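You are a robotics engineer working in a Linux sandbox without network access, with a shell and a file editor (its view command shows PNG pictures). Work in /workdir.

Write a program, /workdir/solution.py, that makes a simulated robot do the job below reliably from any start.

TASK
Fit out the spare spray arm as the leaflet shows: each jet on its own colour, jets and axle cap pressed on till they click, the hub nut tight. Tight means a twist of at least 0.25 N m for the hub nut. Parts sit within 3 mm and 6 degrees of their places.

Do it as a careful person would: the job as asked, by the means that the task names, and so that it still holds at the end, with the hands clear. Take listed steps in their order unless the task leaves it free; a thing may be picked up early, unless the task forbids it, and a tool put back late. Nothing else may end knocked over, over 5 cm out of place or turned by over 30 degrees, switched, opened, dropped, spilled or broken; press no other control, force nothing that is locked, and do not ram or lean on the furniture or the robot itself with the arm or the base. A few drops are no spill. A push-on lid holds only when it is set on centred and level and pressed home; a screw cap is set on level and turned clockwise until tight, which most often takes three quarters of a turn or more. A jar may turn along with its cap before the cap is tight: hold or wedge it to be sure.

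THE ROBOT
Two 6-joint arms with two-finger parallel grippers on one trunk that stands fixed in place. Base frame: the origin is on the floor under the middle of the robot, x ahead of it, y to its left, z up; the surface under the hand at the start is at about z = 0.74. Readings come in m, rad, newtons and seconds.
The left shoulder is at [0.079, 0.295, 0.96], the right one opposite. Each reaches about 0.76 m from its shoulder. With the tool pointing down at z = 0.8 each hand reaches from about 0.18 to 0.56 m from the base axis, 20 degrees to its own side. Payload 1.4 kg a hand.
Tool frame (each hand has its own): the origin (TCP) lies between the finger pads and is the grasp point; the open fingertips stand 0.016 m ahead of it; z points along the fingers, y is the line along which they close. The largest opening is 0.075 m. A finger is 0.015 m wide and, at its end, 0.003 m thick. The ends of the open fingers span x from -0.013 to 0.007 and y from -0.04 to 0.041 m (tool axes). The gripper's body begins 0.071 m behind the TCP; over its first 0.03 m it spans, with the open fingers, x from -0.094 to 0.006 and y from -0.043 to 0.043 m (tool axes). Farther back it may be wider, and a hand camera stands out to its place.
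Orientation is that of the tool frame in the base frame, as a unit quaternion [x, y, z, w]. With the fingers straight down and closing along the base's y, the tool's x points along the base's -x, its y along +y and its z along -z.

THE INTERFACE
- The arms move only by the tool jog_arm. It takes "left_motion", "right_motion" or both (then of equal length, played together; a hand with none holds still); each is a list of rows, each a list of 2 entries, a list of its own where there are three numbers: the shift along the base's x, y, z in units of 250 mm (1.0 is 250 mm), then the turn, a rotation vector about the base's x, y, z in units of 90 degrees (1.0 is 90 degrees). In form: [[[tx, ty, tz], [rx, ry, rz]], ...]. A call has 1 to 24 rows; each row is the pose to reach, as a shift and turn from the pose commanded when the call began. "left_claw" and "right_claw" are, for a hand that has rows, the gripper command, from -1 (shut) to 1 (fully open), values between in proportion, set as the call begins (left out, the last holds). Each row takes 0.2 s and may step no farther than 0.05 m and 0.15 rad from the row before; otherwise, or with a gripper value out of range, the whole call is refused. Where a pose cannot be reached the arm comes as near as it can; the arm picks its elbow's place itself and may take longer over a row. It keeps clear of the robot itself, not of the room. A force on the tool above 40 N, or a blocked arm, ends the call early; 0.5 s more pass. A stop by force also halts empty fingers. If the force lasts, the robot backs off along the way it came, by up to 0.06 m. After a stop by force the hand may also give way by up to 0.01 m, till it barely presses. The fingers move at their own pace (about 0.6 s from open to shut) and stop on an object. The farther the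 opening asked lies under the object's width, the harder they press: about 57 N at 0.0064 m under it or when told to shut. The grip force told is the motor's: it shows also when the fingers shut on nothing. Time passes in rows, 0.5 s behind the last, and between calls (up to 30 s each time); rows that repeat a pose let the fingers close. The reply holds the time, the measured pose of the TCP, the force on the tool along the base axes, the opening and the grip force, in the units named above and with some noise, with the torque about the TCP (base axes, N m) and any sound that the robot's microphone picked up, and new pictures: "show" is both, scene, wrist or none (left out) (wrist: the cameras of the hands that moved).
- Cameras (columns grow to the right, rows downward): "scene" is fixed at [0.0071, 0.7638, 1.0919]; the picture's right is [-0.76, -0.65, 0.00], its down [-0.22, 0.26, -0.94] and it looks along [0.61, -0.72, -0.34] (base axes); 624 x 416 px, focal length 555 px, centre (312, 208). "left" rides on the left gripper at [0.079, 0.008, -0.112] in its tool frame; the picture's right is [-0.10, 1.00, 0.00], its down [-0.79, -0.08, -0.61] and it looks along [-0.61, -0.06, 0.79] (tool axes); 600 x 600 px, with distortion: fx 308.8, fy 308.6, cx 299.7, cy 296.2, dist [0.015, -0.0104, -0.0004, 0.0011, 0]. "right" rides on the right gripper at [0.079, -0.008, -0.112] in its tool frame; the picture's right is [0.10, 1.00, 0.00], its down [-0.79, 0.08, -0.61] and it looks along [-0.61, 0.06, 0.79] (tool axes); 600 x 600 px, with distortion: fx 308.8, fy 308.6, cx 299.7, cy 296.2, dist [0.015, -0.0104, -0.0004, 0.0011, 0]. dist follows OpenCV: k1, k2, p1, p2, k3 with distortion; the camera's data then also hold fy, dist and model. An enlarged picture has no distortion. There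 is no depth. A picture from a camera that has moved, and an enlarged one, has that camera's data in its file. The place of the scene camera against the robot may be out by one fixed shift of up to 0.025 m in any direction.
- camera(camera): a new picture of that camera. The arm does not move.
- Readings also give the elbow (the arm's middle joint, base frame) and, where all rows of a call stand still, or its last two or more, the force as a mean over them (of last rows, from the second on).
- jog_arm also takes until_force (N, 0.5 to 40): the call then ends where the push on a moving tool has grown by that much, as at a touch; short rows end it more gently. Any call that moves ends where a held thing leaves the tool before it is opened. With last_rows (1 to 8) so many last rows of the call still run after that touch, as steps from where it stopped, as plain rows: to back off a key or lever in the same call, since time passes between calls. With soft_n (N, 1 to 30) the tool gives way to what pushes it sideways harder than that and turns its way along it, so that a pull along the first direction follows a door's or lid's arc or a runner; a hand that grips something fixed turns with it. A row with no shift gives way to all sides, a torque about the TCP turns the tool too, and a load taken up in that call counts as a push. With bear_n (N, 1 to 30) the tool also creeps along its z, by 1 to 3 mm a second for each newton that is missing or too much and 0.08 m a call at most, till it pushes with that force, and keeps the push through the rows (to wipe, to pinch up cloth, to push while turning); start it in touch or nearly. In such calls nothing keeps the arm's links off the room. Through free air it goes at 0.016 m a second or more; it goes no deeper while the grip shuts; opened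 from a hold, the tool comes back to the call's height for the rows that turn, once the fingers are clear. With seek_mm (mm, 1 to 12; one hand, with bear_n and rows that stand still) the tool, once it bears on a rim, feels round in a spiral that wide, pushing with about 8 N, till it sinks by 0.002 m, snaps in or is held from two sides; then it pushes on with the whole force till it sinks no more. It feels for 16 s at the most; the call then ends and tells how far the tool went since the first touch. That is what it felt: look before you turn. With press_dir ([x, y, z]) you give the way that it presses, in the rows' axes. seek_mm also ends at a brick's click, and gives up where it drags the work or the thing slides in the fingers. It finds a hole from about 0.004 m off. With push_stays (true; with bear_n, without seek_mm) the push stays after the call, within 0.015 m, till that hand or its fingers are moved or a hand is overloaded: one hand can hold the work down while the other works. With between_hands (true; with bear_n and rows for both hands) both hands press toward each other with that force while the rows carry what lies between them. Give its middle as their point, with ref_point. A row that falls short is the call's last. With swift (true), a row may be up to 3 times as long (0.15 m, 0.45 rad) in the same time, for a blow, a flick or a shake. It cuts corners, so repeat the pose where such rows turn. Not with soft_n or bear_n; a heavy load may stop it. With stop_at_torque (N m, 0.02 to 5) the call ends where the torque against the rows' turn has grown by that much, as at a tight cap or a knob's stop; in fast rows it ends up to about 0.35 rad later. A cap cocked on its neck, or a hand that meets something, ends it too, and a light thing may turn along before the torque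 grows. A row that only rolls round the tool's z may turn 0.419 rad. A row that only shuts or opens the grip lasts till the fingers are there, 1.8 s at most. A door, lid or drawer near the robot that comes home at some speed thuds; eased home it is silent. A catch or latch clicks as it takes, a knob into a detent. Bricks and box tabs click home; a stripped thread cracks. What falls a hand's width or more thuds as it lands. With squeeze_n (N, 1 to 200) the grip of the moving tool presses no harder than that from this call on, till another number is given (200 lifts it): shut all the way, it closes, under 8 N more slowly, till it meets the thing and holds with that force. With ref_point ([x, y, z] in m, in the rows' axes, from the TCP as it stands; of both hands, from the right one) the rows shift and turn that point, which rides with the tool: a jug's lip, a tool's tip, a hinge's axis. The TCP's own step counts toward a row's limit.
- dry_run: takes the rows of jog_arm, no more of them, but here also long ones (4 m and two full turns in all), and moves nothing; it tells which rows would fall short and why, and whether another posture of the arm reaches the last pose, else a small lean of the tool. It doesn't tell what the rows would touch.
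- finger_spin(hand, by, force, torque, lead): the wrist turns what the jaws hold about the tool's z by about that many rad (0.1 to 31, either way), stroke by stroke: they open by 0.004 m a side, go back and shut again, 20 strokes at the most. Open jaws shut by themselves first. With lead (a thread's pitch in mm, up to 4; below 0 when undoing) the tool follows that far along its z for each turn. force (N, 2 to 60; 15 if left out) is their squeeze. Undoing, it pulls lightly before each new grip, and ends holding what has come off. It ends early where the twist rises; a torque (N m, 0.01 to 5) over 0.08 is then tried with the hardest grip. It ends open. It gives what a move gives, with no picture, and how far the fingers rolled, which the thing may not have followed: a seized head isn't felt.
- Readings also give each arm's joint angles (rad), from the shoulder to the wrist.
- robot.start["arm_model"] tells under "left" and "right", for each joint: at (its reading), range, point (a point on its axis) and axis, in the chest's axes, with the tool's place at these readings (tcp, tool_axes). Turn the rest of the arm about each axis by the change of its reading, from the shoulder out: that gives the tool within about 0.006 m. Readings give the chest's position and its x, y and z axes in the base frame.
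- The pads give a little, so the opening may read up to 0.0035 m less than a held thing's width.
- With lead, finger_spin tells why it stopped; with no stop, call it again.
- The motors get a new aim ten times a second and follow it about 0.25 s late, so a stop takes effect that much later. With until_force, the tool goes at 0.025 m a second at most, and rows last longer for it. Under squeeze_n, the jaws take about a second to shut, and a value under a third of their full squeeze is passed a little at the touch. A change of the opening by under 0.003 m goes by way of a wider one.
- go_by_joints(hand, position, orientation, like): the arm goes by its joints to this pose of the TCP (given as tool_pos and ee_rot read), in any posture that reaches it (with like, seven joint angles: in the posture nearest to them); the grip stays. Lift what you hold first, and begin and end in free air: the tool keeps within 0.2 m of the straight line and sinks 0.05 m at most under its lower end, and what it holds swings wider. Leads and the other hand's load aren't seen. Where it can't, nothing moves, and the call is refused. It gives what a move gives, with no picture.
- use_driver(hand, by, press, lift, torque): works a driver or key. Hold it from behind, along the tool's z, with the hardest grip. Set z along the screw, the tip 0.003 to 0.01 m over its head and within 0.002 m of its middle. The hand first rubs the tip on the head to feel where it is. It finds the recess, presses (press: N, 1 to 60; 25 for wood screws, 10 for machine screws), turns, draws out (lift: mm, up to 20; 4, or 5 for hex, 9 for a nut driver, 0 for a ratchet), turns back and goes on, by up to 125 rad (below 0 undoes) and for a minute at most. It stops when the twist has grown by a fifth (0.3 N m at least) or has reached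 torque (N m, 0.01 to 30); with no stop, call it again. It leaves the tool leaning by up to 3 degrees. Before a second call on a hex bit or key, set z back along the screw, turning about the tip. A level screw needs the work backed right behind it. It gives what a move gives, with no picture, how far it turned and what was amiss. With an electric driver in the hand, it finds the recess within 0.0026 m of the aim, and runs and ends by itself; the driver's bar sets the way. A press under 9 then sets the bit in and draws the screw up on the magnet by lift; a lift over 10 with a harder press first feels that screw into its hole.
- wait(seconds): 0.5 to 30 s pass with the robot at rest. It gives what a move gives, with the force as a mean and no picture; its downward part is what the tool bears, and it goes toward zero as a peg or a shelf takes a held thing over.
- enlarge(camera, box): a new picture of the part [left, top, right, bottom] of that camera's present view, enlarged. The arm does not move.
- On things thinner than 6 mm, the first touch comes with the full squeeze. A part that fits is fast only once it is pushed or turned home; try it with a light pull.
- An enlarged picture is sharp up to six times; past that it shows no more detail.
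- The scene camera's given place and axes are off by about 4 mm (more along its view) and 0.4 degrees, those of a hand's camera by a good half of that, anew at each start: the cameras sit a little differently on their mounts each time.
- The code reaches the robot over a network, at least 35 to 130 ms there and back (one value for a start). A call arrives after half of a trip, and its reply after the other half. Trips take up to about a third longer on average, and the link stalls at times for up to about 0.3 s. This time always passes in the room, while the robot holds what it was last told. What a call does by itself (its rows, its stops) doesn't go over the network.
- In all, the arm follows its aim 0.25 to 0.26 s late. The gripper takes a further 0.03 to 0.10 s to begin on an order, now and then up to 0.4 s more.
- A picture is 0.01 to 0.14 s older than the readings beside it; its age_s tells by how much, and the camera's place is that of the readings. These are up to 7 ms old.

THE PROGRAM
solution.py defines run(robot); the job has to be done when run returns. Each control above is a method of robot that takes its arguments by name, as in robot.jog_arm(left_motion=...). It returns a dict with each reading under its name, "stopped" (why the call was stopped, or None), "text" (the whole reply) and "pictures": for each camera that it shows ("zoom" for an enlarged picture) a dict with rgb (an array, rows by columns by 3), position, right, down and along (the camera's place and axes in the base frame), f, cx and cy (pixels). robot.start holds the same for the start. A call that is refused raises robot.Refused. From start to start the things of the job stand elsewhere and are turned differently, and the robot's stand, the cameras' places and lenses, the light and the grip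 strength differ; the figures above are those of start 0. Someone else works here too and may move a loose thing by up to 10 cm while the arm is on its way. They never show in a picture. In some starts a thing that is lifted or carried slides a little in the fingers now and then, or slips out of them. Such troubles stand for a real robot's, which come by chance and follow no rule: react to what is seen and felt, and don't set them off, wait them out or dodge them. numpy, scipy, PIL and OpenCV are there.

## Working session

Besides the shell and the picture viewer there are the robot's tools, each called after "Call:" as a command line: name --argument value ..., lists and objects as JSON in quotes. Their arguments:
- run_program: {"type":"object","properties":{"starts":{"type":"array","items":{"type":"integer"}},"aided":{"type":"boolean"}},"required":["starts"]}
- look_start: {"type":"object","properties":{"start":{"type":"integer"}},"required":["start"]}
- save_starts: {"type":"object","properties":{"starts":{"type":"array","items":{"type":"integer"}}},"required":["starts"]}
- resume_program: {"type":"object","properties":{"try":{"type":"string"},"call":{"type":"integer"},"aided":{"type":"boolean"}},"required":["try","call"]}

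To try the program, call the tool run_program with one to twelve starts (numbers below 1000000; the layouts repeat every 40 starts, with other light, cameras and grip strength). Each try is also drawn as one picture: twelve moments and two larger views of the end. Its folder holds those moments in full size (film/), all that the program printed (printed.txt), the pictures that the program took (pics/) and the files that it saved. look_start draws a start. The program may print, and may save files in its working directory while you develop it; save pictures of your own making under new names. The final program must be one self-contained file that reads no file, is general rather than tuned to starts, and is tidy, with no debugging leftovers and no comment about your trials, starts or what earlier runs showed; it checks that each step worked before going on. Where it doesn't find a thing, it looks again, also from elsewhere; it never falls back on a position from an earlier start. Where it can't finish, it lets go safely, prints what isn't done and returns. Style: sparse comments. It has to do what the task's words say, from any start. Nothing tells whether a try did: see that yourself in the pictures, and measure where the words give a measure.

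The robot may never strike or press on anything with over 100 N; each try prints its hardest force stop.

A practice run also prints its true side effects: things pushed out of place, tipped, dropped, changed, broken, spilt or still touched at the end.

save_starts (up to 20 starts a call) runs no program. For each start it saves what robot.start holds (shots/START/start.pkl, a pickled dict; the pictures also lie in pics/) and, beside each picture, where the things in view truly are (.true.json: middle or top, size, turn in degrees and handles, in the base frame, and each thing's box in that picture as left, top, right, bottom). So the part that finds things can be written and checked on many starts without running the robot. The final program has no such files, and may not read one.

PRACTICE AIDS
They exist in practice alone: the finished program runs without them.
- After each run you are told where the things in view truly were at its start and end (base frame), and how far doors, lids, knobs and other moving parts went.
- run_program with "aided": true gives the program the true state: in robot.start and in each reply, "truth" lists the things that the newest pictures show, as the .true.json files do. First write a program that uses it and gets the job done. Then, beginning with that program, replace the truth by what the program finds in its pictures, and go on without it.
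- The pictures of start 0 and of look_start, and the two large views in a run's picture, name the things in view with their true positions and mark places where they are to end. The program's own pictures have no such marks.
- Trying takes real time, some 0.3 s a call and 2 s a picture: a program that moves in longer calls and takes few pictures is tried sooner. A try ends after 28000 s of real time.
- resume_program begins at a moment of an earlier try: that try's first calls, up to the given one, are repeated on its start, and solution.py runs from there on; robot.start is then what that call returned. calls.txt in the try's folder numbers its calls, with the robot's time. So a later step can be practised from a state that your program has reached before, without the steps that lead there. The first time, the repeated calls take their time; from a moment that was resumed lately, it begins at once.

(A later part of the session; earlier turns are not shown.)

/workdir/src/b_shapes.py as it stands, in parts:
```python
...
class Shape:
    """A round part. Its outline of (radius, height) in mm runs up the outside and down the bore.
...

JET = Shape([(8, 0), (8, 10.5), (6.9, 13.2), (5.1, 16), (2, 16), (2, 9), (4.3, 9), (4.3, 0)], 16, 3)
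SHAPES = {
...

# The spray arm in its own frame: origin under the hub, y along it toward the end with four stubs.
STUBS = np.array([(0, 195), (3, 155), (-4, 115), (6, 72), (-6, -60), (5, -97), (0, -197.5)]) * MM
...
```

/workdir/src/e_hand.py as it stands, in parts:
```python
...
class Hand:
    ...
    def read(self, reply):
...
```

```bash
cd /workdir && cat src/f_job.py
```

```text
# ---------------------------------------------------------------- the job

LEANS = np.r_[np.arange(-25, 46, 5), 48, 51, 53, 55] * DEG
FLEX = 0.25 * MM  # per newton: what the arm gives upward beyond its readings
TIGHT = 0.55


def openings(shape):
    """The finger gaps for holding a part, for letting go of it and for coming down on it."""
    return shape.width, shape.width + 0.009, min(0.075, 2 * shape.radius + 0.013)


class Job:
    def __init__(self, robot):
        self.calibration = Calibration()
        self.hands = [Hand(robot, name, self.calibration) for name in ("left", "right")]
        self.bench = Bench(self.calibration)
        self.active = None
        self.lost_at = None
        self.searches = 0

    # ---- looking

    def park(self, hand):
        yaw = 45 * DEG * hand.side
        hand.travel((shoulder(hand.side) + 0.31 * about_z(yaw)[:, 0], tool_rotation(yaw)), self.bench.room())

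    def use(self, hand):
        if self.active not in (None, hand):
            self.park(self.active)
        self.active = hand
        return hand

    def nearest_hand(self, point):
        return min(self.hands, key=lambda hand: hand.distance(point))

    def look_at(self, hand, point, height=0.28, aside=0.0):
        room = self.bench.room()
        pose = hand.vantage(point, height, room, aside)
        if pose is None:
            return None
        try:
            self.use(hand).travel(pose, room, opening=None if hand.load else 0.075)
        except Setback:
            hand.check_load()
        return hand.look()

    def sight_arm(self, view, expected=True):
        """Updates the calibration from a view; returns the spray arm's pose for that hand, or None."""
        hand, covered = view.hand, self.bench.covered_stubs()
        hand.correct(view)
        if hand.load:
            part = hand.carried()
            view.hide_part(part.shape, part.pos, part.axis)
        fit = expected and fit_arm(view, *self.calibration.arm_pose(), covered, 0.02)
        if not fit or fit.support < 0.7:
            guess = spot_arm(view)
            other = guess and fit_arm(view, *guess, covered, 0.06)
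            if other and other.agrees.sum() > 80 and other.support > 0.7:
                fit = other
        return self.calibration.update(hand.side, view.reading, view, fit) if fit else None

    def sweep_for_arm(self, hand):
        """Views from high up, until one shows the spray arm; returns them and its rough place."""
        views = []
        for heading, radius in (-35, 0.36), (-10, 0.4), (-55, 0.36), (-30, 0.27), (-60, 0.42), (15, 0.33):
            yaw = heading * DEG * hand.side
            pose = shoulder(hand.side) + radius * about_z(yaw)[:, 0], tool_rotation(yaw)
            self.use(hand).travel(hand.nearest_in_reach(*pose), self.bench.room(), opening=None if hand.load else 0.075)
            views.append(hand.look())
            guess = spot_arm(views[-1])
            fit = guess and fit_arm(views[-1], *guess, self.bench.covered_stubs(), 0.06)
            if fit and fit.support > 0.7:
                return views, fit.pos * [1, 1, 0] + TABLE * UP
        raise Setback("the spray arm is not to be seen")

    def survey(self):
        """Calibrates each hand on the spray arm and charts the table."""
        for hand in self.hands:
            self.park(hand)
        views = []
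        for hand in self.hands[::-1]:
            own, hub = self.sweep_for_arm(hand)
            for x, y in (-0.17, 0.14), (-0.17, 0.4), (0.14, 0.42), (0.14, 0.2):
                own.append(self.look_at(hand, hub + [x, y * hand.side, 0]))
            own = [hand.wide] + [view for view in own if view]
            hand.camera_shift = camera_shift(own)
            for view in own:
                self.sight_arm(view, expected=False)
            for y, aside in (0.05, 0), (0.1, 40), (0.1, -40):
                own.append(self.look_at(hand, hub + [0, y * hand.side, 0], 0.2, aside * DEG * hand.side))
                if own[-1]:
                    self.sight_arm(own[-1])
            views += [view for view in own if view]
        self.bench.chart([view.hand.correct(view) for view in views])

    def candidates(self, seat, least):
        """The sightings that may be a part for this seat, the handiest first."""
        wanted = sum(s.kind == seat.kind and not s.filled for s in self.bench.seats)
        parts = sorted((p for p in self.bench.parts if p.kind == seat.kind and p.weight > least),
                       key=lambda p: -p.weight)[:wanted]
        hand = self.nearest_hand(seat.point(self.calibration.arm_pose(), 0))
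        return sorted(parts, key=lambda p: abs(hand.distance(p.pos) - 0.4) - 0.2 * p.weight
                      + 0.3 * ((p.pos[1] - self.calibration.arm_pose()[0][1]) * seat.xy[1] < 0))

    def search(self, seat):
        """A part for this seat; looks round where it was last, then all over the table."""
        self.searches += 1
        aside = (0, 25, -25)[self.searches % 3] * DEG
        hub = self.calibration.arm_pose()[0]
        last = hub if self.lost_at is None else self.lost_at * [1, 1, 0] + TABLE * UP
        spots = hub + grid([-0.2, -0.03, 0.16], np.arange(-0.5, 0.51, 0.2), [0])
        for spot in [last] + sorted(spots, key=lambda s: norm(s - last) + ((s - hub)[1] * (last - hub)[1] < 0) * 0.1):
            if self.candidates(seat, 0.35):
                break
            view = self.look_at(self.nearest_hand(spot), spot, 0.26, aside)
            if view:
                self.sight_arm(view)
                self.bench.scan(view.hand.correct(view))
        for part in self.candidates(seat, 0.35) or self.candidates(seat, 0):
            return part
        raise Setback(f"no {seat.kind} is to be seen")

    def examine(self, hand, part):
        """Measures a loose part in a close view, however it lies."""
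        view = hand.look_closely(part.middle(), part.shape.radius + 0.02)
        fit = resting_part(view, part.kind, part.middle(), self.bench.rests(part.kind, part.pos))
        if fit is None:
            self.bench.parts.remove(part)
            self.lost_at = part.pos
            raise Setback(f"the {part.kind} is not where it was seen")
        part.pos, part.axis, part.weight = fit.pos, fit.rot[:, 2], 1.0
        if part.axis[2] > np.cos(8 * DEG):
            part.axis = UP

    def measure_load(self, hand):
        """Finds how the load sits in the fingers."""
        part = hand.carried()
        view = hand.look_closely(part.middle(), 1.3 * part.shape.radius + 0.01)
        fit = held_part(view, part.kind, part.pos, part.axis)
        if fit is None:
            raise Setback(f"the {part.kind} sits badly in the fingers")
        hand.load = Part(part.kind, (fit.pos - view.tool[0]) @ view.tool[1], fit.rot[:, 2] @ view.tool[1])

    # ---- picking up and setting down

    def grip_spot(self, part):
        if part.axis is UP:
            return part.pos + UP * part.shape.bite
        low = part.shape.hull(part.pos, part.axis)[:, 2].min()
        return np.r_[part.middle()[:2], max(low + 2 * MM, part.middle()[2] - 6 * MM)]

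    def seat_stances(self, hand, seat, leans):
        spot = seat.point(self.calibration.arm_pose(), seat.foot + max(seat.shape.bite, 2 * MM))
        return hand.stances(spot, openings(seat.shape)[1:2], self.bench.room_at(seat), leans,
                            rise=seat.top - seat.foot + 0.012)

    def pick_stances(self, hand, part, leans, yaws=None):
        spot, room = self.grip_spot(part), self.bench.room(part)
        spot[2] = max(spot[2], self.bench.floor(spot) + 2.5 * MM)
        gaps = np.linspace(*openings(part.shape)[::2], 3)
        if yaws is None and spot[0] < 0.28:
            heading = bearing(spot, hand.side)
            return sorted(stance for aside in np.arange(-100, 101, 20) * DEG
                          for stance in hand.stances(spot, gaps, room, leans, [heading + aside]))
        return hand.stances(spot, gaps, room, leans, yaws)

    def first_clear(self, plans, part):
        """The cheapest of the plans (cost, hand, yaw, lean, ...) that keeps off the robot's body."""
        spot = self.grip_spot(part)
        for plan in sorted(plans, key=lambda p: p[0])[:60]:
            _, hand, yaw, lean = plan[:4]
            if spot[0] > 0.32 or self.use(hand).clears_robot(grip_pose(spot, yaw, lean), self.bench.room(part)):
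                return plan[1:]
        raise Setback(f"the {part.kind} is out of reach")

    def plan_pick(self, part, seat):
        """Hand, yaw and lean for picking a part, and the lean for setting it down if it needs a new grip."""
        if part.axis is not UP:
            return self.plan_righting(part)
        plans = []
        for hand in self.hands:
            if hand.distance(part.pos) < 0.76:
                switch = 0.3 * (hand is not self.active)
                seating = {lean: cost for cost, _, lean in self.seat_stances(hand, seat, LEANS[LEANS < 41 * DEG])}
                for cost, yaw, lean in self.pick_stances(hand, part, LEANS):
                    plans.append((switch + cost + 3 + 4 * part.regrips, hand, yaw, lean, lean))
                    if lean in seating:
                        plans.append((switch + cost + seating[lean], hand, yaw, lean, None))
        return self.first_clear(plans, part)

    def plan_righting(self, part):
        """The fingers close across the part's axis, so that a change of lean tips it up."""
        tilt, heading = angle_between(part.axis, UP), np.arctan2(part.axis[1], part.axis[0])
        plans = []
        for hand in self.hands:
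            for way, limit in (1, 50 * DEG), (-1, -40 * DEG):
                yaws = None if tilt > 165 * DEG else [heading + (way < 0) * np.pi]
                for cost, yaw, lean in self.pick_stances(hand, part, np.r_[-40, -35, -30] * DEG, yaws) + \
                        self.pick_stances(hand, part, LEANS, yaws):
                    change = min(tilt, way * (limit - lean))
                    if tilt - change < 0.75 * np.arctan2(2 * part.shape.radius, part.shape.height):
                        cost += 4 * (tilt - change)
                    elif tilt > 140 * DEG:
                        cost += 10 * (tilt - change)
                    else:
                        cost, change = cost + 10, 0
                    plans.append((cost, hand, yaw, lean, lean + way * change))
        return self.first_clear(plans, part)

    def pick(self, hand, part, yaw, lean):
        """From above the part: down, shut and up."""
        spot, floor = self.grip_spot(part), self.bench.floor(part.pos)
        flat = part.shape.bite < 0 and spot[2] < floor + 4 * MM
        pose = grip_pose(spot, yaw, lean)
        above = hand.pose()[0][2] - pose[0][2]
        hand.go(raised(pose, above), raised(pose, 0.005), step=0.008, opening=openings(part.shape)[2])
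        if not hand.lower(np.zeros(3), pose[0] - UP * 0.005 * flat, 0.003):
            hand.ease_off()
            if hand.pose()[0][2] > pose[0][2] + 0.004:
                raise Setback(f"the fingers came down on something beside the {part.kind}")
        pos, rot = hand.pose()
        hand.grip(0)
        self.bench.parts.remove(part)
        hand.load = Part(part.kind, (part.pos - pos) @ rot * [1, 0, 1], unit(part.axis @ rot * [1, 0, 1]))
        hand.check_load()
        hand.shift(UP * 0.02, step=0.007)
        hand.check_load()

    def let_go(self, hand, rise):
        opening, hand.load = openings(hand.load.shape)[1], None
        hand.ease_off()
        hand.grip(max(opening, hand.gap + 0.009))
        hand.shift(UP * rise, step=0.01)

    def set_down(self, hand, taker, lean=None):
        """Sets the load on a free place that the taker can reach."""
        load, room = hand.load, self.bench.room()
        lean = yaw_and_lean(hand.pose()[1])[1] if lean is None else lean

        def pose_of(spot, yaw, lean):
            rot = tool_rotation(yaw, lean)
            low = (np.vstack([load.shape.hull(load.pos, load.axis), FINGER]) @ rot.T)[:, 2].min()
            return spot - np.r_[(rot @ load.middle())[:2], low], rot

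        plans = [(cost + 0.1 * rank, spot, yaw) for rank, spot in enumerate(self.bench.free_spots([hand, taker]))
                 for cost, yaw, _ in hand.stances(spot + UP * MM, openings(load.shape)[1:2], room, [lean], pose_of=pose_of)]
        if not plans:
            raise Setback(f"there is no room to set the {load.kind} down")
        pose = pose_of(*min(plans, key=lambda p: p[0])[1:], lean)
        hand.travel(raised(pose, 0.012), room)
        hand.lower(np.zeros(3), pose[0] - UP * 0.012, 0.003, steer=0)
        hand.ease_off()
        hand.check_load()
        part = hand.carried()
        if part.axis[2] > 0.7:
            part.pos, part.axis = np.r_[part.pos[:2], TABLE], UP
        self.bench.parts.append(part)
        self.let_go(hand, 0.03)
        return part

    def fetch(self, seat):
        """Returns a hand that holds a part for this seat in a grip fit for putting it on."""
        for _ in range(8):
            part = self.search(seat)
            hand, yaw, lean, _ = self.plan_pick(part, seat)
            seen_at, opening = part.middle(), openings(part.shape)[2]
            over = raised(grip_pose(self.grip_spot(part), yaw, lean), 0.06)
            self.use(hand).travel(hand.nearest_in_reach(*over), self.bench.room(), opening=opening + 0.02)
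            self.bench.scan(hand.look())
            if part not in self.candidates(seat, 0):
                self.lost_at = seen_at
                continue
            for _ in range(3):
                height = part.shape.hull(part.pos, part.axis)[:, 2].max() + 0.012
                over = grip_pose(np.r_[self.grip_spot(part)[:2], max(height, TABLE + 0.036)], yaw, lean)
                self.use(hand).travel(hand.nearest_in_reach(*over), self.bench.room(), opening=opening)
                self.examine(hand, part)
                stance = hand, yaw, lean
                hand, yaw, lean, put_lean = self.plan_pick(part, seat)
                if hand is stance[0] and abs(wrap(yaw - stance[1])) + abs(lean - stance[2]) < 22 * DEG:
                    break
            else:
                continue
            self.pick(hand, part, yaw, lean)
            if put_lean is None:
                return hand
            taker = hand if part.axis is not UP else self.nearest_hand(seat.point(self.calibration.arm_pose(), 0))
            self.set_down(hand, taker, put_lean).regrips = part.regrips + (part.axis is UP)
        raise Setback(f"no {seat.kind} could be picked up")

    # ---- putting on

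    def find_arm(self, hand):
        """The spray arm's pose from where the hand is; if it is gone, finds it anew and raises."""
        arm = self.sight_arm(hand.look())
        if arm is None:
            view = self.look_at(hand, self.calibration.arm_pose()[0])
            if not (view and self.sight_arm(view)):
                self.sight_arm(self.sweep_for_arm(hand)[0][-1])
        return arm

    def line_up(self, hand, seat):
        """Brings the load upright over the seat's post; returns the post's place at table height."""
        for _ in range(5):
            lean = yaw_and_lean(swing(hand.carried().axis, UP) @ hand.pose()[1])[1]
            stances = self.seat_stances(hand, seat, [lean]) or self.seat_stances(hand, seat, [lean + 2 * DEG])
            if not stances:
                raise Setback(f"the {seat.kind} cannot be put on in this grip")
            rot = tool_rotation(*stances[0][1:])
            over = seat.point(self.calibration.arm_pose(), seat.top + 0.012)
            if norm(hand.at(hand.load.pos) - over) < 0.02 and norm(turn_of(rot @ hand.pose()[1].T)) < 0.3:
                hand.go((over - rot @ hand.load.pos, rot), step=0.01)
            else:
                hand.travel((over - rot @ hand.load.pos, rot), self.bench.room())
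            self.measure_load(hand)
            arm = self.find_arm(hand)
            part = hand.carried()
            if arm and norm((seat.point(arm, seat.top) - part.pos)[:2]) < 0.006 and part.axis[2] > np.cos(3 * DEG):
                return seat.point(arm, seat.top) - UP * seat.top
        raise Setback(f"the {seat.kind} could not be lined up")

    def foot_height(self, hand, base):
        return hand.at(hand.load.pos)[2] - base[2] + FLEX * max(hand.force[2], 0)

    def push_home(self, hand, seat, base):
        """Sinks the load down the post; tells whether it got to its seat."""
        def clicked():
            return seat.clicks and ("snap" in hand.sounds or "click" in hand.sounds)

        bottom = base + UP * (seat.foot - 0.012)
        hand.lower(hand.load.pos, bottom, 0.0035, steer=0, until=clicked)
        if seat.clicks and not clicked() and self.foot_height(hand, base) < seat.top - 0.002:
            hand.lower(hand.load.pos, bottom, 0.003, steer=0, force=22, until=clicked)
        hand.check_load()
        if clicked():
            seat.clicked = True
            hand.lower(hand.load.pos, bottom, 0.003, steer=0, force=9)
            return True
        return self.foot_height(hand, base) < seat.foot + min(0.006, (seat.top - seat.foot) / 2)

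    def put_on(self, hand, seat):
        hand.sounds = ""
        for outward in 0, 1.2, -1.2, 2.4, -2.4:
            base = self.line_up(hand, seat)
            base += about_z(yaw_and_lean(hand.pose()[1])[0])[:, 0] * outward * MM
            seat.tried = True
            hand.lower(hand.load.pos, base + UP * (seat.top + 0.001), 0.002)
            if self.push_home(hand, seat, base):
                self.let_go(hand, seat.top - seat.foot + 0.025)
                return
            hand.ease_off()
            hand.shift(UP * (seat.top + 0.008 - self.foot_height(hand, base)), step=0.005)
        raise Setback(f"the {seat.kind} would not go on")

    def find_on(self, seat):
        """The hand that looked, and the part if it is on the seat's post."""
        hand = self.active
        for aside in None, 0, 30, -30:
            if aside is None:
                view = hand.look()
            else:
                point = seat.point(self.calibration.arm_pose(), 0)
                hand = self.nearest_hand(point)
                view = self.look_at(hand, point, 0.21, aside * DEG)
            arm = view and self.sight_arm(view)
            if arm and view.sees(seat.point(arm, seat.foot)):
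                view = hand.look_closely(seat.point(arm, (seat.foot + seat.top) / 2), seat.shape.radius + 0.022)
                fit = part_on_post(view, seat.kind, seat.point(arm, seat.foot), seat.top - seat.foot)
                if fit or aside is not None:
                    return hand, fit and Part(seat.kind, fit.pos), seat.point(arm, 0)
        raise Setback("the spray arm is not to be seen")

    def take_hold(self, hand, part, yaw, lean):
        """Grips a part that sits on the spray arm."""
        pose = grip_pose(self.grip_spot(part), yaw, lean)
        hand.go(raised(pose, max(0.005, hand.pose()[0][2] - pose[0][2])), raised(pose, 0.005), step=0.008)
        hand.lower(np.zeros(3), pose[0], 0.003)
        hand.ease_off()
        pos, rot = hand.pose()
        hand.grip(0)
        if hand.gap < 0.6 * part.shape.width:
            raise Setback(f"the fingers missed the {part.kind}")
        return Part(part.kind, (part.pos - pos) @ rot, UP @ rot)

    def hover_at(self, hand, seat, height, yaw, lean, room):
        """Comes over a part on its post with open fingers; returns it as this hand finds it."""
        over = seat.point(self.calibration.arm_pose(), max(seat.top, height + seat.shape.height) + 0.012)
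        hand.travel(grip_pose(over, yaw, lean), room, opening=openings(seat.shape)[2])
        arm = self.sight_arm(hand.look()) or self.calibration.arm_pose()
        return Part(seat.kind, seat.point(arm, height))

    def press_again(self, hand, seat, height):
        _, yaw, lean = self.seat_stances(hand, seat, LEANS)[0]
        part = self.hover_at(hand, seat, height, yaw, lean, self.bench.room())
        hand.load = self.take_hold(hand, part, yaw, lean)
        hand.sounds = ""
        if self.push_home(hand, seat, part.pos - UP * height):
            self.let_go(hand, seat.top - seat.foot + 0.025)
        else:
            hand.ease_off()
            hand.shift(UP * (seat.top + 0.008 - height), step=0.005)
            self.put_on(hand, seat)

    def fill(self, seat):
        trouble, pressed = None, 0
        for _ in range(12):
            try:
                hand, part, base = self.find_on(seat) if seat.tried else (None, None, None)
                height = part and part.pos[2] - base[2]
                if seat.clicked or part and height < seat.foot + 0.003 and (pressed or not seat.clicks):
                    seat.filled = True
                    return
                if part:
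                    pressed += 1
                    self.press_again(hand, seat, height)
                else:
                    seat.tried = False
                    self.put_on(self.fetch(seat), seat)
            except Setback as setback:
                trouble = setback
                self.free_hands()
        raise trouble or Setback(f"the {seat.kind} does not sit right")

    def free_hands(self):
        for hand in self.hands:
            if hand.holds():
                try:
                    hand.ease_off()
                    self.set_down(hand, hand)
                except Setback:
                    pass
            if hand.holds():
                hand.lower(np.zeros(3), hand.pose()[0] - 0.15 * UP, 0.004, steer=0)
            if hand.load:
                self.lost_at = hand.pose()[0]
                self.let_go(hand, 0.02)
            hand.ease_off()

    # ---- the nut

    def plan_strokes(self, hand, seat, room):
        """The lean and the widest range of yaws in which the hand can turn the nut."""
        spot = seat.point(self.calibration.arm_pose(), seat.foot)
        yaws = bearing(spot, hand.side) + np.arange(-90, 91, 10) * DEG
        points, best = hand.outline([0.055]), (0, None)
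        for lean in np.arange(0, 46, 5) * DEG:
            poses = [grip_pose(spot, yaw, lean) for yaw in yaws]
            good = [hand.reaches(*pose, 0.008) and hand.reaches(*raised(pose, 0.03))
                    and room.cost(points @ pose[1].T + pose[0]) < 0.2 for pose in poses]
            for i, j in grid(*[np.arange(len(yaws))] * 2):
                if 2 < j - i <= 11 and all(good[i:j + 1]):
                    score = 2 + yaws[j] - yaws[i] - 2 * lean - 0.1 * abs(yaws[i] + yaws[j])
                    best = max(best, (score, (lean, yaws[j], yaws[i])), key=lambda b: b[0])
        if best[1] is None:
            raise Setback("there is no room to turn the nut")
        return best[1]

    def tighten(self, seat):
        """One hand holds the spray arm by its end jet; the other turns the nut stroke by stroke."""
        hub = self.calibration.arm_pose()[0]
        hand = self.nearest_hand(hub)
        helper = self.use(self.hands[hand is self.hands[0]])
        end = self.bench.seats[0 if helper.side > 0 else len(STUBS) - 1]
        heights = self.bench.room_at(end).heights
        paint(heights, hub + circle(0.115, 0, 24)[0], 0.4)
        _, yaw, lean = helper.stances(end.point(self.calibration.arm_pose(), end.foot + JET.bite),
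                                      [openings(JET)[2]], Room(heights), LEANS, rise=0.03)[0]
        self.take_hold(helper, self.hover_at(helper, end, end.foot, yaw, lean, self.bench.room()), yaw, lean)
        try:
            helper.shift(-UP * 0.003)
            heights = self.bench.room_at(seat).heights
            paint(heights, helper.outline([0.02]) @ helper.pose()[1].T + helper.pose()[0], 0.4)
            lean, first, last = self.plan_strokes(hand, seat, Room(heights))
            nut = self.hover_at(hand, seat, seat.foot, first, lean, Room(np.maximum(heights, self.bench.heights())))
            self.turn_nut(hand, seat, nut, lean, first, last)
        finally:
            for each in hand, helper:
                each.grip(min(0.075, each.gap + 0.012))
                each.shift(UP * 0.03, step=0.01)
                self.park(each)
            self.active = None

    def turn_nut(self, hand, seat, nut, lean, first, last):
        for _ in range(40):
            self.take_hold(hand, nut, first, lean)
            pos, rot = true_pose(*hand.command, hand.side, self.calibration.errors(hand.side))
            arc = [(nut.pos + about_z(a) @ (pos - nut.pos) - UP * 0.002, about_z(a) @ rot)
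                   for a in np.linspace(0, last - first, 1 + int((first - last) / 0.09))[1:]]
            if hand.glide([hand.motor(*pose) for pose in arc], stop_at_torque=TIGHT):
                return
            hand.grip(0.056)
            hand.go(*[grip_pose(self.grip_spot(nut) + UP * 0.005, yaw, lean)
                      for yaw in np.linspace(last, first, 1 + int((first - last) / 0.11))])
            arm = self.sight_arm(hand.look()) or self.calibration.arm_pose()
            view = hand.look_closely(nut.middle(), 0.036)
            fit = part_on_post(view, "nut", seat.point(arm, 0.036), 0.014)
            if fit is None:
                raise Setback("the nut is not on the hub")
            nut = Part("nut", fit.pos)
        raise Setback("the nut does not get tight")

    def work(self):
        self.survey()
        for seat in self.bench.seats:
            self.fill(seat)
            if seat.kind == "nut":
                self.tighten(seat)
                seat.foot = 38 * MM
        self.use(None)


def run(robot):
    Job(robot).work()
```

```bash
cd /workdir && cat dev/dbg.py dev/lib.py dev/fv.py dev/bias.py dev/outl.py dev/truth.py dev/vw.py dev/lg.sh; ls runs; ls runs/012_start8 | head -20
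```

```text
# ================= dev only
import pickle, time, traceback
np.set_printoptions(precision=2, suppress=True, linewidth=200)
LOGF = open('log.txt', 'w'); VIEWS = []; FITS = []; DEPTH = [0]; STATE = dict(clock=0, calls=0, truth=[])
def log(*a): print(' '.join(' '.join(str(x) for x in a).split(' ')), file=LOGF, flush=True)
def mm(v): return '(' + ','.join('%.1f' % x for x in np.ravel(v) * 1e3) + ')'
def nn(v, f='%.1f'): return '(' + ','.join(f % x for x in np.ravel(v)) + ')'
def show(x):
    if isinstance(x, Hand): return x.name[0].upper()
    if isinstance(x, View): return 'v%d' % x.id
    if isinstance(x, Seat): return 'seat[%s %d]' % (x.kind, x.xy[1] * 1e3)
    if isinstance(x, Part): return '%s%s%s w%.2f' % (x.kind, mm(x.pos), '' if x.axis is UP else nn(x.axis, '%.2f'), x.weight)
    if isinstance(x, Fit): return 'fit%s%s s%.2f n%d q%.2f' % (mm(x.pos), nn(x.rot[:, 2], '%.2f'), x.support, x.agrees.sum(), getattr(x, 'quality', 0))
    if isinstance(x, Room): return ''
    if isinstance(x, np.ndarray): return mm(x) if x.ndim == 1 else 'R' + nn(turn_of(x) / DEG)
    if isinstance(x, (float, np.floating)): return '%.3f' % x
    if isinstance(x, (list, tuple)): return '[' + ' '.join(show(y) for y in x) + ']'
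    return str(x)
def trace(owner, name, enter=False, after=None):
    f = owner[name] if isinstance(owner, dict) else getattr(owner, name); k = 0 if isinstance(owner, dict) else 1
    def g(*a, **o):
        head = ' '.join(show(x) for x in a[k:])
        if enter: log('%s>%s %s t%.0f c%d' % (' ' * DEPTH[0], name, head, STATE['clock'], STATE['calls']))
        DEPTH[0] += 1
        try: r = f(*a, **o)
        except Setback as e:
            if not hasattr(e, 'told'): e.told = 1; log('SETBACK in', name, head, ':', e, 't%.0f' % STATE['clock'])
            raise
        finally: DEPTH[0] -= 1
        if not enter or after: log('%s%s %s = %s %s' % (' ' * DEPTH[0], name, head, show(r), after(r, *a) if after else ''))
        return r
    owner.__setitem__(name, g) if isinstance(owner, dict) else setattr(owner, name, g)
_vo = Hand.view_of
def view_of(self, picture):
    v = _vo(self, picture); v.id = len(VIEWS)
    VIEWS.append(dict(pic={**picture, 'rgb': None}, call=STATE['calls'], tool=v.tool, mount=v.mount, gap=v.gap, hand=self.name, reading=self.reading, clock=STATE['clock'], truth=STATE['truth'], arm=self.calibration.arm_pose()))
    return v
Hand.view_of = view_of
_pl = Hand.play
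def play(self, poses, opening=None, **o):
    r = _pl(self, poses, opening, **o); p, rot = self.pose()
    extra = [l for l in self.reply['text'].split('\n') if not l.startswith(('clock', 'left_', 'right_', 'chest')) and 'joints allow' not in l]
    log('!' if r or extra else '\t', self.name[0], self.reply['clock'], 'n%d' % len(poses), mm(p), nn(np.array(yaw_and_lean(rot)) / DEG), 'lag' + mm(self.reading[0] - poses[-1][0]), nn(turn_of(self.reading[1] @ poses[-1][1].T) / DEG), 'F' + nn(self.force), 'M' + nn(self.moment, '%.2f'), 'gap' + mm(self.gap), o or '', r or '', extra or '')
    return r
Hand.play = play
class Spy:
    def __init__(s, r): s.r, s.start, s.Refused = r, r.start, r.Refused
    def __getattr__(s, n):
        def f(**k):
            r = getattr(s.r, n)(**k); STATE['calls'] += 1; STATE['clock'] = r.get('clock', STATE['clock']); STATE['truth'] = r.get('truth') or STATE['truth']; return r
        return f
def true_at(seat):
    T = STATE['truth']; a = [t for t in T if t['name'] == 'spare spray arm']
    if not a: return ''
    R = about_z((a[0]['yaw'] + 90) * DEG); out = []
    for t in T:
        if seat.kind.split()[0] in t['name'] and 'yaw' in t:
            d = (np.array(t['centre']) - a[0]['centre']) @ R - np.r_[seat.xy, 0]; d[2] = t['centre'][2] - TABLE - seat.shape.height / 2
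            if norm(d[:2]) < .02: out.append('TRUE%s tilt%d yaw%d' % (mm(d), t['tilt'], t['yaw']))
    return ' '.join(out) + ' arm%s%d' % (mm(a[0]['centre'][:2]), a[0]['yaw'] + 90)
def keep(tag):
    def f(r, view, kind, *a):
        if r: FITS.append((tag, view.id, kind, r.pos, r.rot, r.quality, a))
        else: FITS.append((tag, view.id, kind, None, None, 0, a))
        return ''
    return f
for n in 'fill tighten set_down press_again free_hands pick'.split(): trace(Job, n, True)
trace(Job, 'survey', True, lambda r, j: show(j.bench.parts) + show([t[0] for t in j.bench.trays]) + show([h.camera_shift for h in j.hands]))
for n in 'plan_pick sight_arm plan_strokes'.split(): trace(Job, n)
trace(Job, 'measure_load', after=lambda r, j, h: show(h.load))
trace(Job, 'find_on', after=lambda r, j, s: (mm(r[1].pos - r[2]) if r[1] else '') + true_at(s))
trace(Job, 'push_home', after=lambda r, j, h, s, b: 'foot%s h%.1f F%.0f %s' % (mm(h.at(h.load.pos) - b), j.foot_height(h, b) * 1e3, h.force[2], true_at(s)))
for n in 'resting_part held_part part_on_post'.split(): trace(globals(), n, after=keep(n))
_run = run
def run(robot):
    t = time.process_time()
    try: _run(Spy(robot))
    except Exception: log('CRASH', traceback.format_exc())
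    log('END cpu %.0f clock %.0f' % (time.process_time() - t, STATE['clock']))
    pickle.dump(VIEWS, open('views.pkl', 'wb')); pickle.dump(FITS, open('fits.pkl', 'wb'))
import sys,glob,pickle
sys.path.insert(0,'/workdir/dev')
for _f in sorted(glob.glob('/workdir/src/*.py')): exec(compile(open(_f).read(),_f,'exec'))
from sheet import sheet
from truth import things
np.set_printoptions(precision=2, suppress=True, linewidth=200)
def mm(v): return np.round(np.asarray(v)*1e3,1)
_C={}
def load(run):
    if run not in _C: _C[run]=pickle.load(open(f'/workdir/runs/{run}/views.pkl','rb'))
    return _C[run]
from vw import img
def view(run,i):
    d=load(run)[i]; v=View({**d['pic'],'rgb':img(run,i)},d['tool'],d['mount'],d['gap']); v.d=d; return v
def draw(v,fits,crop=None):
    im=v.rgb.astype(np.uint8).copy()
    for f in fits:
        for p,a,s in zip(v.project(f.points),f.agrees,f.shown):
            cv2.circle(im,tuple(np.round(p*8).astype(int).tolist()),10,(0,255,0) if a else (255,0,0) if s else (0,128,255),-1,cv2.LINE_AA,3)
    return im
NAME={'seal':'hub seal','bush':'bearing bush','nut':'hub nut','washer':'thrust washer','disc':'spray disc','cap':'axle cap','red jet':'red spray jet','blue jet':'blue spray jet','yellow jet':'yellow spray jet'}
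def offline(run,n=None):
    vs=[view(run,i) for i in range(n or len(load(run)))]; cal=Calibration()
    for h,sd in(('left',1),('right',-1)):
        w=[v for v in vs if v.d['hand']==h]; sh=camera_shift(w)
        for v in w:
            v.side=sd; v.mount=(v.mount[0]+sh,v.mount[1]); v.set_tool(true_pose(*v.d['reading'],sd,cal.errors(sd))); g=spot_arm(v); f=g and fit_arm(v,*g,set(),.06)
            if f and f.agrees.sum()>100 and f.support>.7: cal.update(sd,v.d['reading'],v,f)
    for v in vs: v.set_tool(true_pose(*v.d['reading'],v.side,cal.errors(v.side)))
    return vs,cal
def truth_in(cal,start):
    T=things(start%40); a=[t for t in T if t['name']=='spare spray arm'][0]; p,r=cal.arm_pose(); R=r@about_z(-(a['yaw']+90)*DEG)
    return [dict(t,pos=(p+R@(np.r_[t['centre'][:2],TABLE]-np.r_[a['centre'][:2],TABLE]))[:2]) for t in T]
from lib import *
ims=[];labs=[]
for a in sys.argv[3:]:
    run,ids=a.split(':'); F={f[1]:f for f in pickle.load(open(f'/workdir/runs/{run}/fits.pkl','rb'))}
    for i in map(int,ids.split(',')):
        tag,_,kind,pos,rot,q,args=F[i]; v=view(run,i); f=globals()[tag](v,kind,*args)
        ims.append(draw(v,[f] if f else [])); ims[-1]=(255*(ims[-1]/255)**.65).astype(np.uint8); labs.append('%s:%d %s %s'%(run.split('start')[1],i,tag[:4],'s%.2f q%.2f'%(f.support,f.quality) if f else None))
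sheet(ims,int(sys.argv[1]),size=int(sys.argv[2]),labels=labs)
# held part vs post: estimate against truth
from lib import *
runs=[r.split('/')[-1] for a in sys.argv[1].split(',') for r in sorted(glob.glob(f'/workdir/runs/{a}_*'))]
out={}
for run in runs:
    V=load(run)
    for tag,i,kind,pos,rot,q,args in pickle.load(open(f'/workdir/runs/{run}/fits.pkl','rb')):
        if tag!='held_part' or i+2>=len(V) or len(sys.argv)>2 and kind.split()[-1] not in sys.argv[2:]: continue
        v,w=view(run,i),view(run,i+1); T=[t for t in w.d['truth'] if 'yaw' in t]
        a=[t for t in T if t['name']=='spare spray arm']; me=[t for t in T if t['name']==NAME[kind]]
        if not a or not me or norm(v.d['reading'][0]-w.d['reading'][0])>1e-4: continue
        me=max(me,key=lambda t:t['centre'][2]); a=a[0]; c=complex(*a['centre'][:2]); g=np.exp(1j*(a['yaw']+90)*DEG)
        cal=Calibration(); B=Bench(cal); pairs=[(0,c)]
        for s in B.seats:
            for t in T:
                if t is not me and t['name']==NAME[s.kind] and abs(complex(*t['centre'][:2])-c-g*complex(*s.xy))<.004: pairs.append((complex(*s.xy),complex(*t['centre'][:2])))
        seat=min((s for s in B.seats if s.kind==kind),key=lambda s:abs(complex(*me['centre'][:2])-c-g*complex(*s.xy)))
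        for s in B.seats[:B.seats.index(seat)]: s.filled=True
        if B.seats.index(seat)>9: B.seats[9].foot=.038
        m,z=np.array(pairs).T; g=((z-z.mean())*np.conj(m-m.mean())).sum()+g*.003; g/=abs(g); post=z.mean()+g*(complex(*seat.xy)-m.mean())
        true=np.array(me['centre'])-[post.real,post.imag,TABLE+seat.top]
        w.set_tool(v.tool); f=held_part(v,kind,*args[:2])
        if not f: print('none',run,i); continue
        w.hide_part(SHAPES[kind],f.pos,f.rot[:,2]); A=fit_arm(w,*V[i+2]['arm'],B.seats,.004)
        if not A: print('noarm',run,i+1); continue
        est=f.pos+f.rot[:,2]*SHAPES[kind].height/2-seat.point((A.pos,A.rot),seat.top)
        yaw,lean=yaw_and_lean(v.tool[1]); e=(est-true)@about_z(yaw)/MM
        out.setdefault(kind.split()[-1],[]).append((*e,lean/DEG,((f.pos-v.tool[0])@v.tool[1])[1]/MM,(f.rot[:,2]@v.tool[1])[1]/DEG,f.quality,A.support))
        if norm(e[:2])>1.6: print('off',run,i,kind,e,'q%.2f'%f.quality,'arm s%.2f n%d'%(A.support,A.agrees.sum()))
for k,e in out.items(): e=np.array(e); print(k,len(e),'mean',e.mean(0),'std',e.std(0),'minq %.2f %.2f'%tuple(e[:,6:].min(0)))
from lib import *
import lib
from scipy.optimize import least_squares
from scipy.sparse import lil_matrix
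runs=[r.split('/')[-1] for a in sys.argv[1].split(',') for r in sorted(glob.glob(f'/workdir/runs/{a}_*'))]
P={
'jet':(dict(R=8,a=10.5,rb=6.9,b=13.2,rt=5.1,H=16,h=2.),lambda R,a,rb,b,rt,H,h:[(R,0),(R,a),(rb,b),(rt,H),(h,H),(h,9),(4.3,9),(4.3,0)],18),
'seal':(dict(R=20,c=1.3,d=1.5,H=6,r=12.5,e=1.5,f=1.5),lambda R,c,d,H,r,e,f:[(R-c,0),(R,d),(R,H-d),(R-c,H),(r+e,H),(r,H-f),(r,f),(r+e,0)],20),
'bush':(dict(R=22,t=3,m=17.4,H=12,r=12.4),lambda R,t,m,H,r:[(R,0),(R,t),(m,t),(m,H),(r,H),(r,0)],26),
'nut':(dict(R=20.6,c=1,H=17,r=12.1,e=1),lambda R,c,H,r,e:[(R-c,0),(R,c),(R,H-c),(R-c,H),(r+e,H),(r,H-e),(r,e),(r+e,0)],None),
'washer':(dict(R=13,c=.6,H=5,r=5.4,e=.6),lambda R,c,H,r,e:[(R-c,0),(R,c),(R,H-c),(R-c,H),(r+e,H),(r,H-e),(r,e),(r+e,0)],18),
'disc':(dict(R=28,a=8.9,b=11.5,c=13.7,H=14,r=5.5),lambda R,a,b,c,H,r:[(R,0),(R,a),(20,b),(10,min(c,H-.01)),(r,H),(r,0)],23),
'cap':(dict(R=11,a=11.2,rt=9.1,H=15),lambda R,a,rt,H:[(R,0),(R,a),(rt,H),(0,H),(0,10),(3.9,10),(3.9,0)],38.5)}
for name in sys.argv[2:] or P:
    p0,mk,foot=P[name]; keys=list(p0); x0=np.array(list(p0.values()),float); x=x0.copy()
    obs=[]
    for run in runs:
        for tag,i,kind,pos,rot,q,args in pickle.load(open(f'/workdir/runs/{run}/fits.pkl','rb')):
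            if kind.split()[-1]==name and q>.7: obs.append(dict(run=run,i=i,tag=tag,pos=pos,rot=rot,args=args,d=np.zeros(5)))
    by={t:[o for o in obs if o['tag']==t] for t in set(o['tag'] for o in obs)}
    obs=[o for l in by.values() for o in l[::1+len(l)//14]]
    for o in obs: o['v']=view(o['run'],o['i'])
    def pose(o,d): return o['pos']+d[:3]*MM, turn([d[3]*.02,d[4]*.02,0])@o['rot']
    for reach in 5,4,3,2,2:
        S=Shape(mk(*x),1,1)
        for o in obs:
            v=o['v']; pos,rot=pose(o,o['d']); pts,tg=S.edges((v.pos-pos)@rot,o['tag']!='part_on_post' and not(o['tag']=='resting_part' and name in('seal','washer')))
            px,n=v.edge_normals(pts@rot.T+pos,tg@rot.T); off,st=v.edge_offsets(px,n,None,reach*(2 if name=='nut' else 1)); ok=v.shows(px)&(st>1)
            rz=np.c_[np.hypot(pts[:,0],pts[:,1]),pts[:,2]][ok]
            t=(((rz[:,None]-S.outline)*S.faces).sum(-1)/np.maximum((S.faces**2).sum(-1),1e-12)).clip(0,1); k=norm(S.outline+t[...,None]*S.faces-rz[:,None],axis=-1).argmin(1)
            o.update(k=k,t=t[np.arange(len(k)),k][:,None],a=np.arctan2(pts[ok,1],pts[ok,0]),tar=(px+off[:,None]*n)[ok],n=n[ok])
        def res(o,ol,d):
            rz=ol[o['k']]*(1-o['t'])+ol[(o['k']+1)%len(ol)]*o['t']; pos,rot=pose(o,d)
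            r=((o['v'].project(np.c_[rz[:,0]*np.cos(o['a']),rz[:,0]*np.sin(o['a']),rz[:,1]]@rot.T+pos)-o['tar'])*o['n']).sum(1)
            pr=d*.02
            if o['tag']!='held_part' and rot[2,2]>.99: pr[3:]=rot[:2,2]/.004
            if o['tag']=='part_on_post':
                pr[:2]=(pos-o['args'][0])[:2]/MM/.15
            return np.r_[r,pr]
        def f(z): ol=np.array(mk(*z[:len(x)]))*MM; return np.concatenate([res(o,ol,z[len(x)+5*j:][:5]) for j,o in enumerate(obs)]+[(z[:len(x)]-x0)*.5])
        z=np.r_[x,np.concatenate([o['d'] for o in obs])]; sp=lil_matrix((len(f(z)),len(z))); sp[:,:len(x)]=1; r0=0
        for j,o in enumerate(obs): sp[r0:r0+len(o['k'])+5,len(x)+5*j:len(x)+5*j+5]=1; r0+=len(o['k'])+5
        s=least_squares(f,z,loss='soft_l1',f_scale=2 if name=='nut' else .5,jac_sparsity=sp,max_nfev=25,x_scale='jac'); x=s.x[:len(x)]
        for j,o in enumerate(obs): o['d']=s.x[len(x)+5*j:][:5]
    print(name,len(obs),{k:round(float(a),2) for k,a in zip(keys,x)},'mad %.2f'%np.median(abs(s.fun)))
    on=np.array([(pose(o,o['d'])[0]-o['args'][0])/MM for o in obs if o['tag']=='part_on_post']); print('   seated',on.mean(0),on.std(0),'rest z',np.array([(pose(o,o['d'])[0][2]-o['args'][1][0])/MM for o in obs if o['tag']=='resting_part']).round(1))
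    print('   held shift along ray',np.array([o['d'][:3]@unit(o['pos']-o['v'].pos) for o in obs if o['tag']=='held_part']).round(1))
import json,glob
def things(s):
    out={}
    for c in ('scene','left','right'):
        for t in json.load(open(f'/workdir/shots/{s}/pics/000_{c}.true.json'))['things']:
            out[(t['name'],tuple(t['centre']))]=t
    return list(out.values())
import sys,pickle,cv2,glob,os,numpy as np
sys.path.insert(0,'/workdir/dev')
from sheet import sheet
_F={}
def files(run):
    if run not in _F: _F[run]=sorted((f for f in glob.glob(f'/workdir/runs/{run}/pics/*.png') if 'scene' not in f),key=lambda f:(int(os.path.basename(f).split('_')[0]),f))
    return _F[run]
def img(run,i): return cv2.imread(files(run)[i])[...,::-1].copy()
if __name__=='__main__':
    cols=int(sys.argv[1]); size=int(sys.argv[2]); ims=[];labs=[]
    if os.path.exists('/tmp/s.png'): os.remove('/tmp/s.png')
    for a in sys.argv[3:]:
        run,ids=a.split(':')
        for i in ids.split(','):
            for j in (range(int(i.split('-')[0]),int(i.split('-')[1])+1) if '-' in i else [int(i)]):
                if j<len(files(run)): ims.append(img(run,j)); labs.append(f"{run.split('start')[1]}:{j}")
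    sheet(ims,cols,size=size,labels=labs)
#!/bin/bash
# lg.sh RUN 'from' 'to' : part of a log
sed -E "s/,? ?\"(left|right) joints allow[^\"]*\",? ?//; s/ +\[\]$//" /workdir/runs/$1/log.txt | awk "/$2/{f=1} f{print} f&&/$3/&&NR>n+1&&s{exit} f{s=1}" | cut -c1-${4:-220}
003_start0
004_start0
005_start0
005_start11
005_start7
006_start0
006_start3
007_start0
007_start40
008_start30
008_start7
008_start8
009_start30
009_start7
009_start8
010_start8
011_start13
011_start2
011_start25
011_start33
011_start6
012_start30
012_start7
012_start8
013_start8
calls.txt
film
film.png
fits.pkl
log.txt
pics
printed.txt
solution.py
views.pkl
```

```bash
cd /workdir && cp -r src src_012 && python3 - <<'EOF'
import re
def sub(path, old, new, count=1):
    s=open(path).read(); assert s.count(old)>=1, old; open(path,'w').write(s.replace(old,new) if count==0 else s.replace(old,new,count))
b='src/b_shapes.py'
s=open(b).read()
i=s.index('JET = Shape'); j=s.index('# The spray arm in its own frame')
s=s[:i]+'''def ring(radius, bore, height, bevel):
    low, high = bevel, height - bevel
    return [(radius - bevel, 0), (radius, low), (radius, high), (radius - bevel, height),
            (bore + bevel, height), (bore, high), (bore, low), (bore + bevel, 0)]


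JET = Shape([(8, 0), (8, 10.9), (7, 12.6), (5, 16), (2.1, 16), (2.1, 9), (4.3, 9), (4.3, 0)], 16, 3)
SHAPES = {
    "red jet": JET, "blue jet": JET, "yellow jet": JET,
    "seal": Shape(ring(19.8, 12.45, 5.9, 1.45), 40, -0.5, reversible=True),
    "bush": Shape([(22, 0), (22, 3), (17.5, 3), (17.5, 12), (12.5, 12), (12.5, 0)], 35, 4.5),
    "nut": Shape(ring(20.65, 12.1, 17.8, 1.5), 42, 4.5, rough=0.5, reversible=True),
    "washer": Shape(ring(12.95, 5.4, 4.5, 0.45), 26, -0.5, reversible=True),
    "disc": Shape([(27.9, 0), (27.9, 9), (20, 11.3), (10, 13.2), (5.45, 13.4), (5.45, 0)], 56, 2),
    "cap": Shape([(11, 0), (11, 12), (9, 15), (0, 15), (0, 10), (3.9, 10), (3.9, 0)], 22, 3.5),
}

'''+s[j:]
open(b,'w').write(s)
EOF
grep -h "robot's body" runs/012_*/log.txt | cut -c1-420 | head -20; grep -n "dry_run" runs/012_start8/calls.txt | head -30 | cut -c1-150
```

```text
! r 476.3 n1 (219.6,172.1,765.3) (50.9,4.9) lag(-0.5,0.3,5.0) (0.0,0.2,-0.3) F(-3.1,-8.6,1.4) M(-0.01,0.03,-0.03) gap(28.6)  out of reach ["right hand out of reach, approached as far as the arm can: row 1 (row 1: the arm would meet the robot's body; short by 0.003 m and 0.0 rad)", "right joints allow a turn about the tool's z of: [1.745, -0.698]"]
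! r 480.7 n3 (219.8,171.1,807.0) (71.5,9.8) lag(1.1,-0.2,14.3) (-0.3,-0.2,0.2) F(-1.3,-0.8,1.8) M(-0.01,0.00,0.01) gap(28.6)  out of reach ["right hand out of reach, approached as far as the arm can: row 2 (row 2: the arm would meet the robot's body; short by 0.014 m and 0.0 rad)", "right joints allow a turn about the tool's z of: [2.094, -0.524]"]
! r 484.6 n3 (218.4,167.3,806.4) (71.5,10.0) lag(0.2,-3.7,13.6) (-0.0,-0.0,0.1) F(2.2,7.2,0.1) M(-0.08,-0.02,-0.01) gap(28.6)  out of reach ["right hand out of reach, approached as far as the arm can: row 2 (row 2: the arm would meet the robot's body; short by 0.015 m and 0.0 rad)", "right joints allow a turn about the tool's z of: [2.094, -0.524]"]
! r 489.3 n6 (222.3,169.8,793.9) (71.8,9.9) lag(4.2,-0.9,1.1) (-0.1,0.1,0.4) F(3.8,12.1,-1.4) M(-0.08,0.05,0.03) gap(28.6)  out of reach ["right hand out of reach, approached as far as the arm can: row 5 (row 5: the arm would meet the robot's body; short by 0.005 m and 0.0 rad)", "right joints allow a turn about the tool's z of: [2.094, -0.349]"]
36:36 79.1 s dry_run
41:41 86.3 s dry_run
44:44 88.8 s dry_run
71:71 113.8 s dry_run
72:72 114.0 s dry_run
73:73 114.2 s dry_run
74:74 114.4 s dry_run
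75:75 114.5 s dry_run
77:77 118.8 s dry_run
79:79 120.3 s dry_run
80:80 120.4 s dry_run
82:82 121.9 s dry_run
84:84 123.4 s dry_run
86:86 124.9 s dry_run
88:88 126.3 s dry_run
90:90 127.8 s dry_run
92:92 129.2 s dry_run
93:93 129.4 s dry_run
94:94 129.6 s dry_run
96:96 131.1 s dry_run
98:98 132.5 s dry_run
100:100 134.0 s dry_run
101:101 134.2 s dry_run
102:102 134.3 s dry_run
103:103 134.5 s dry_run
105:105 136.2 s dry_run
106:106 136.4 s dry_run
108:108 137.9 s dry_run
110:110 139.3 s dry_run
112:112 140.8 s dry_run
```

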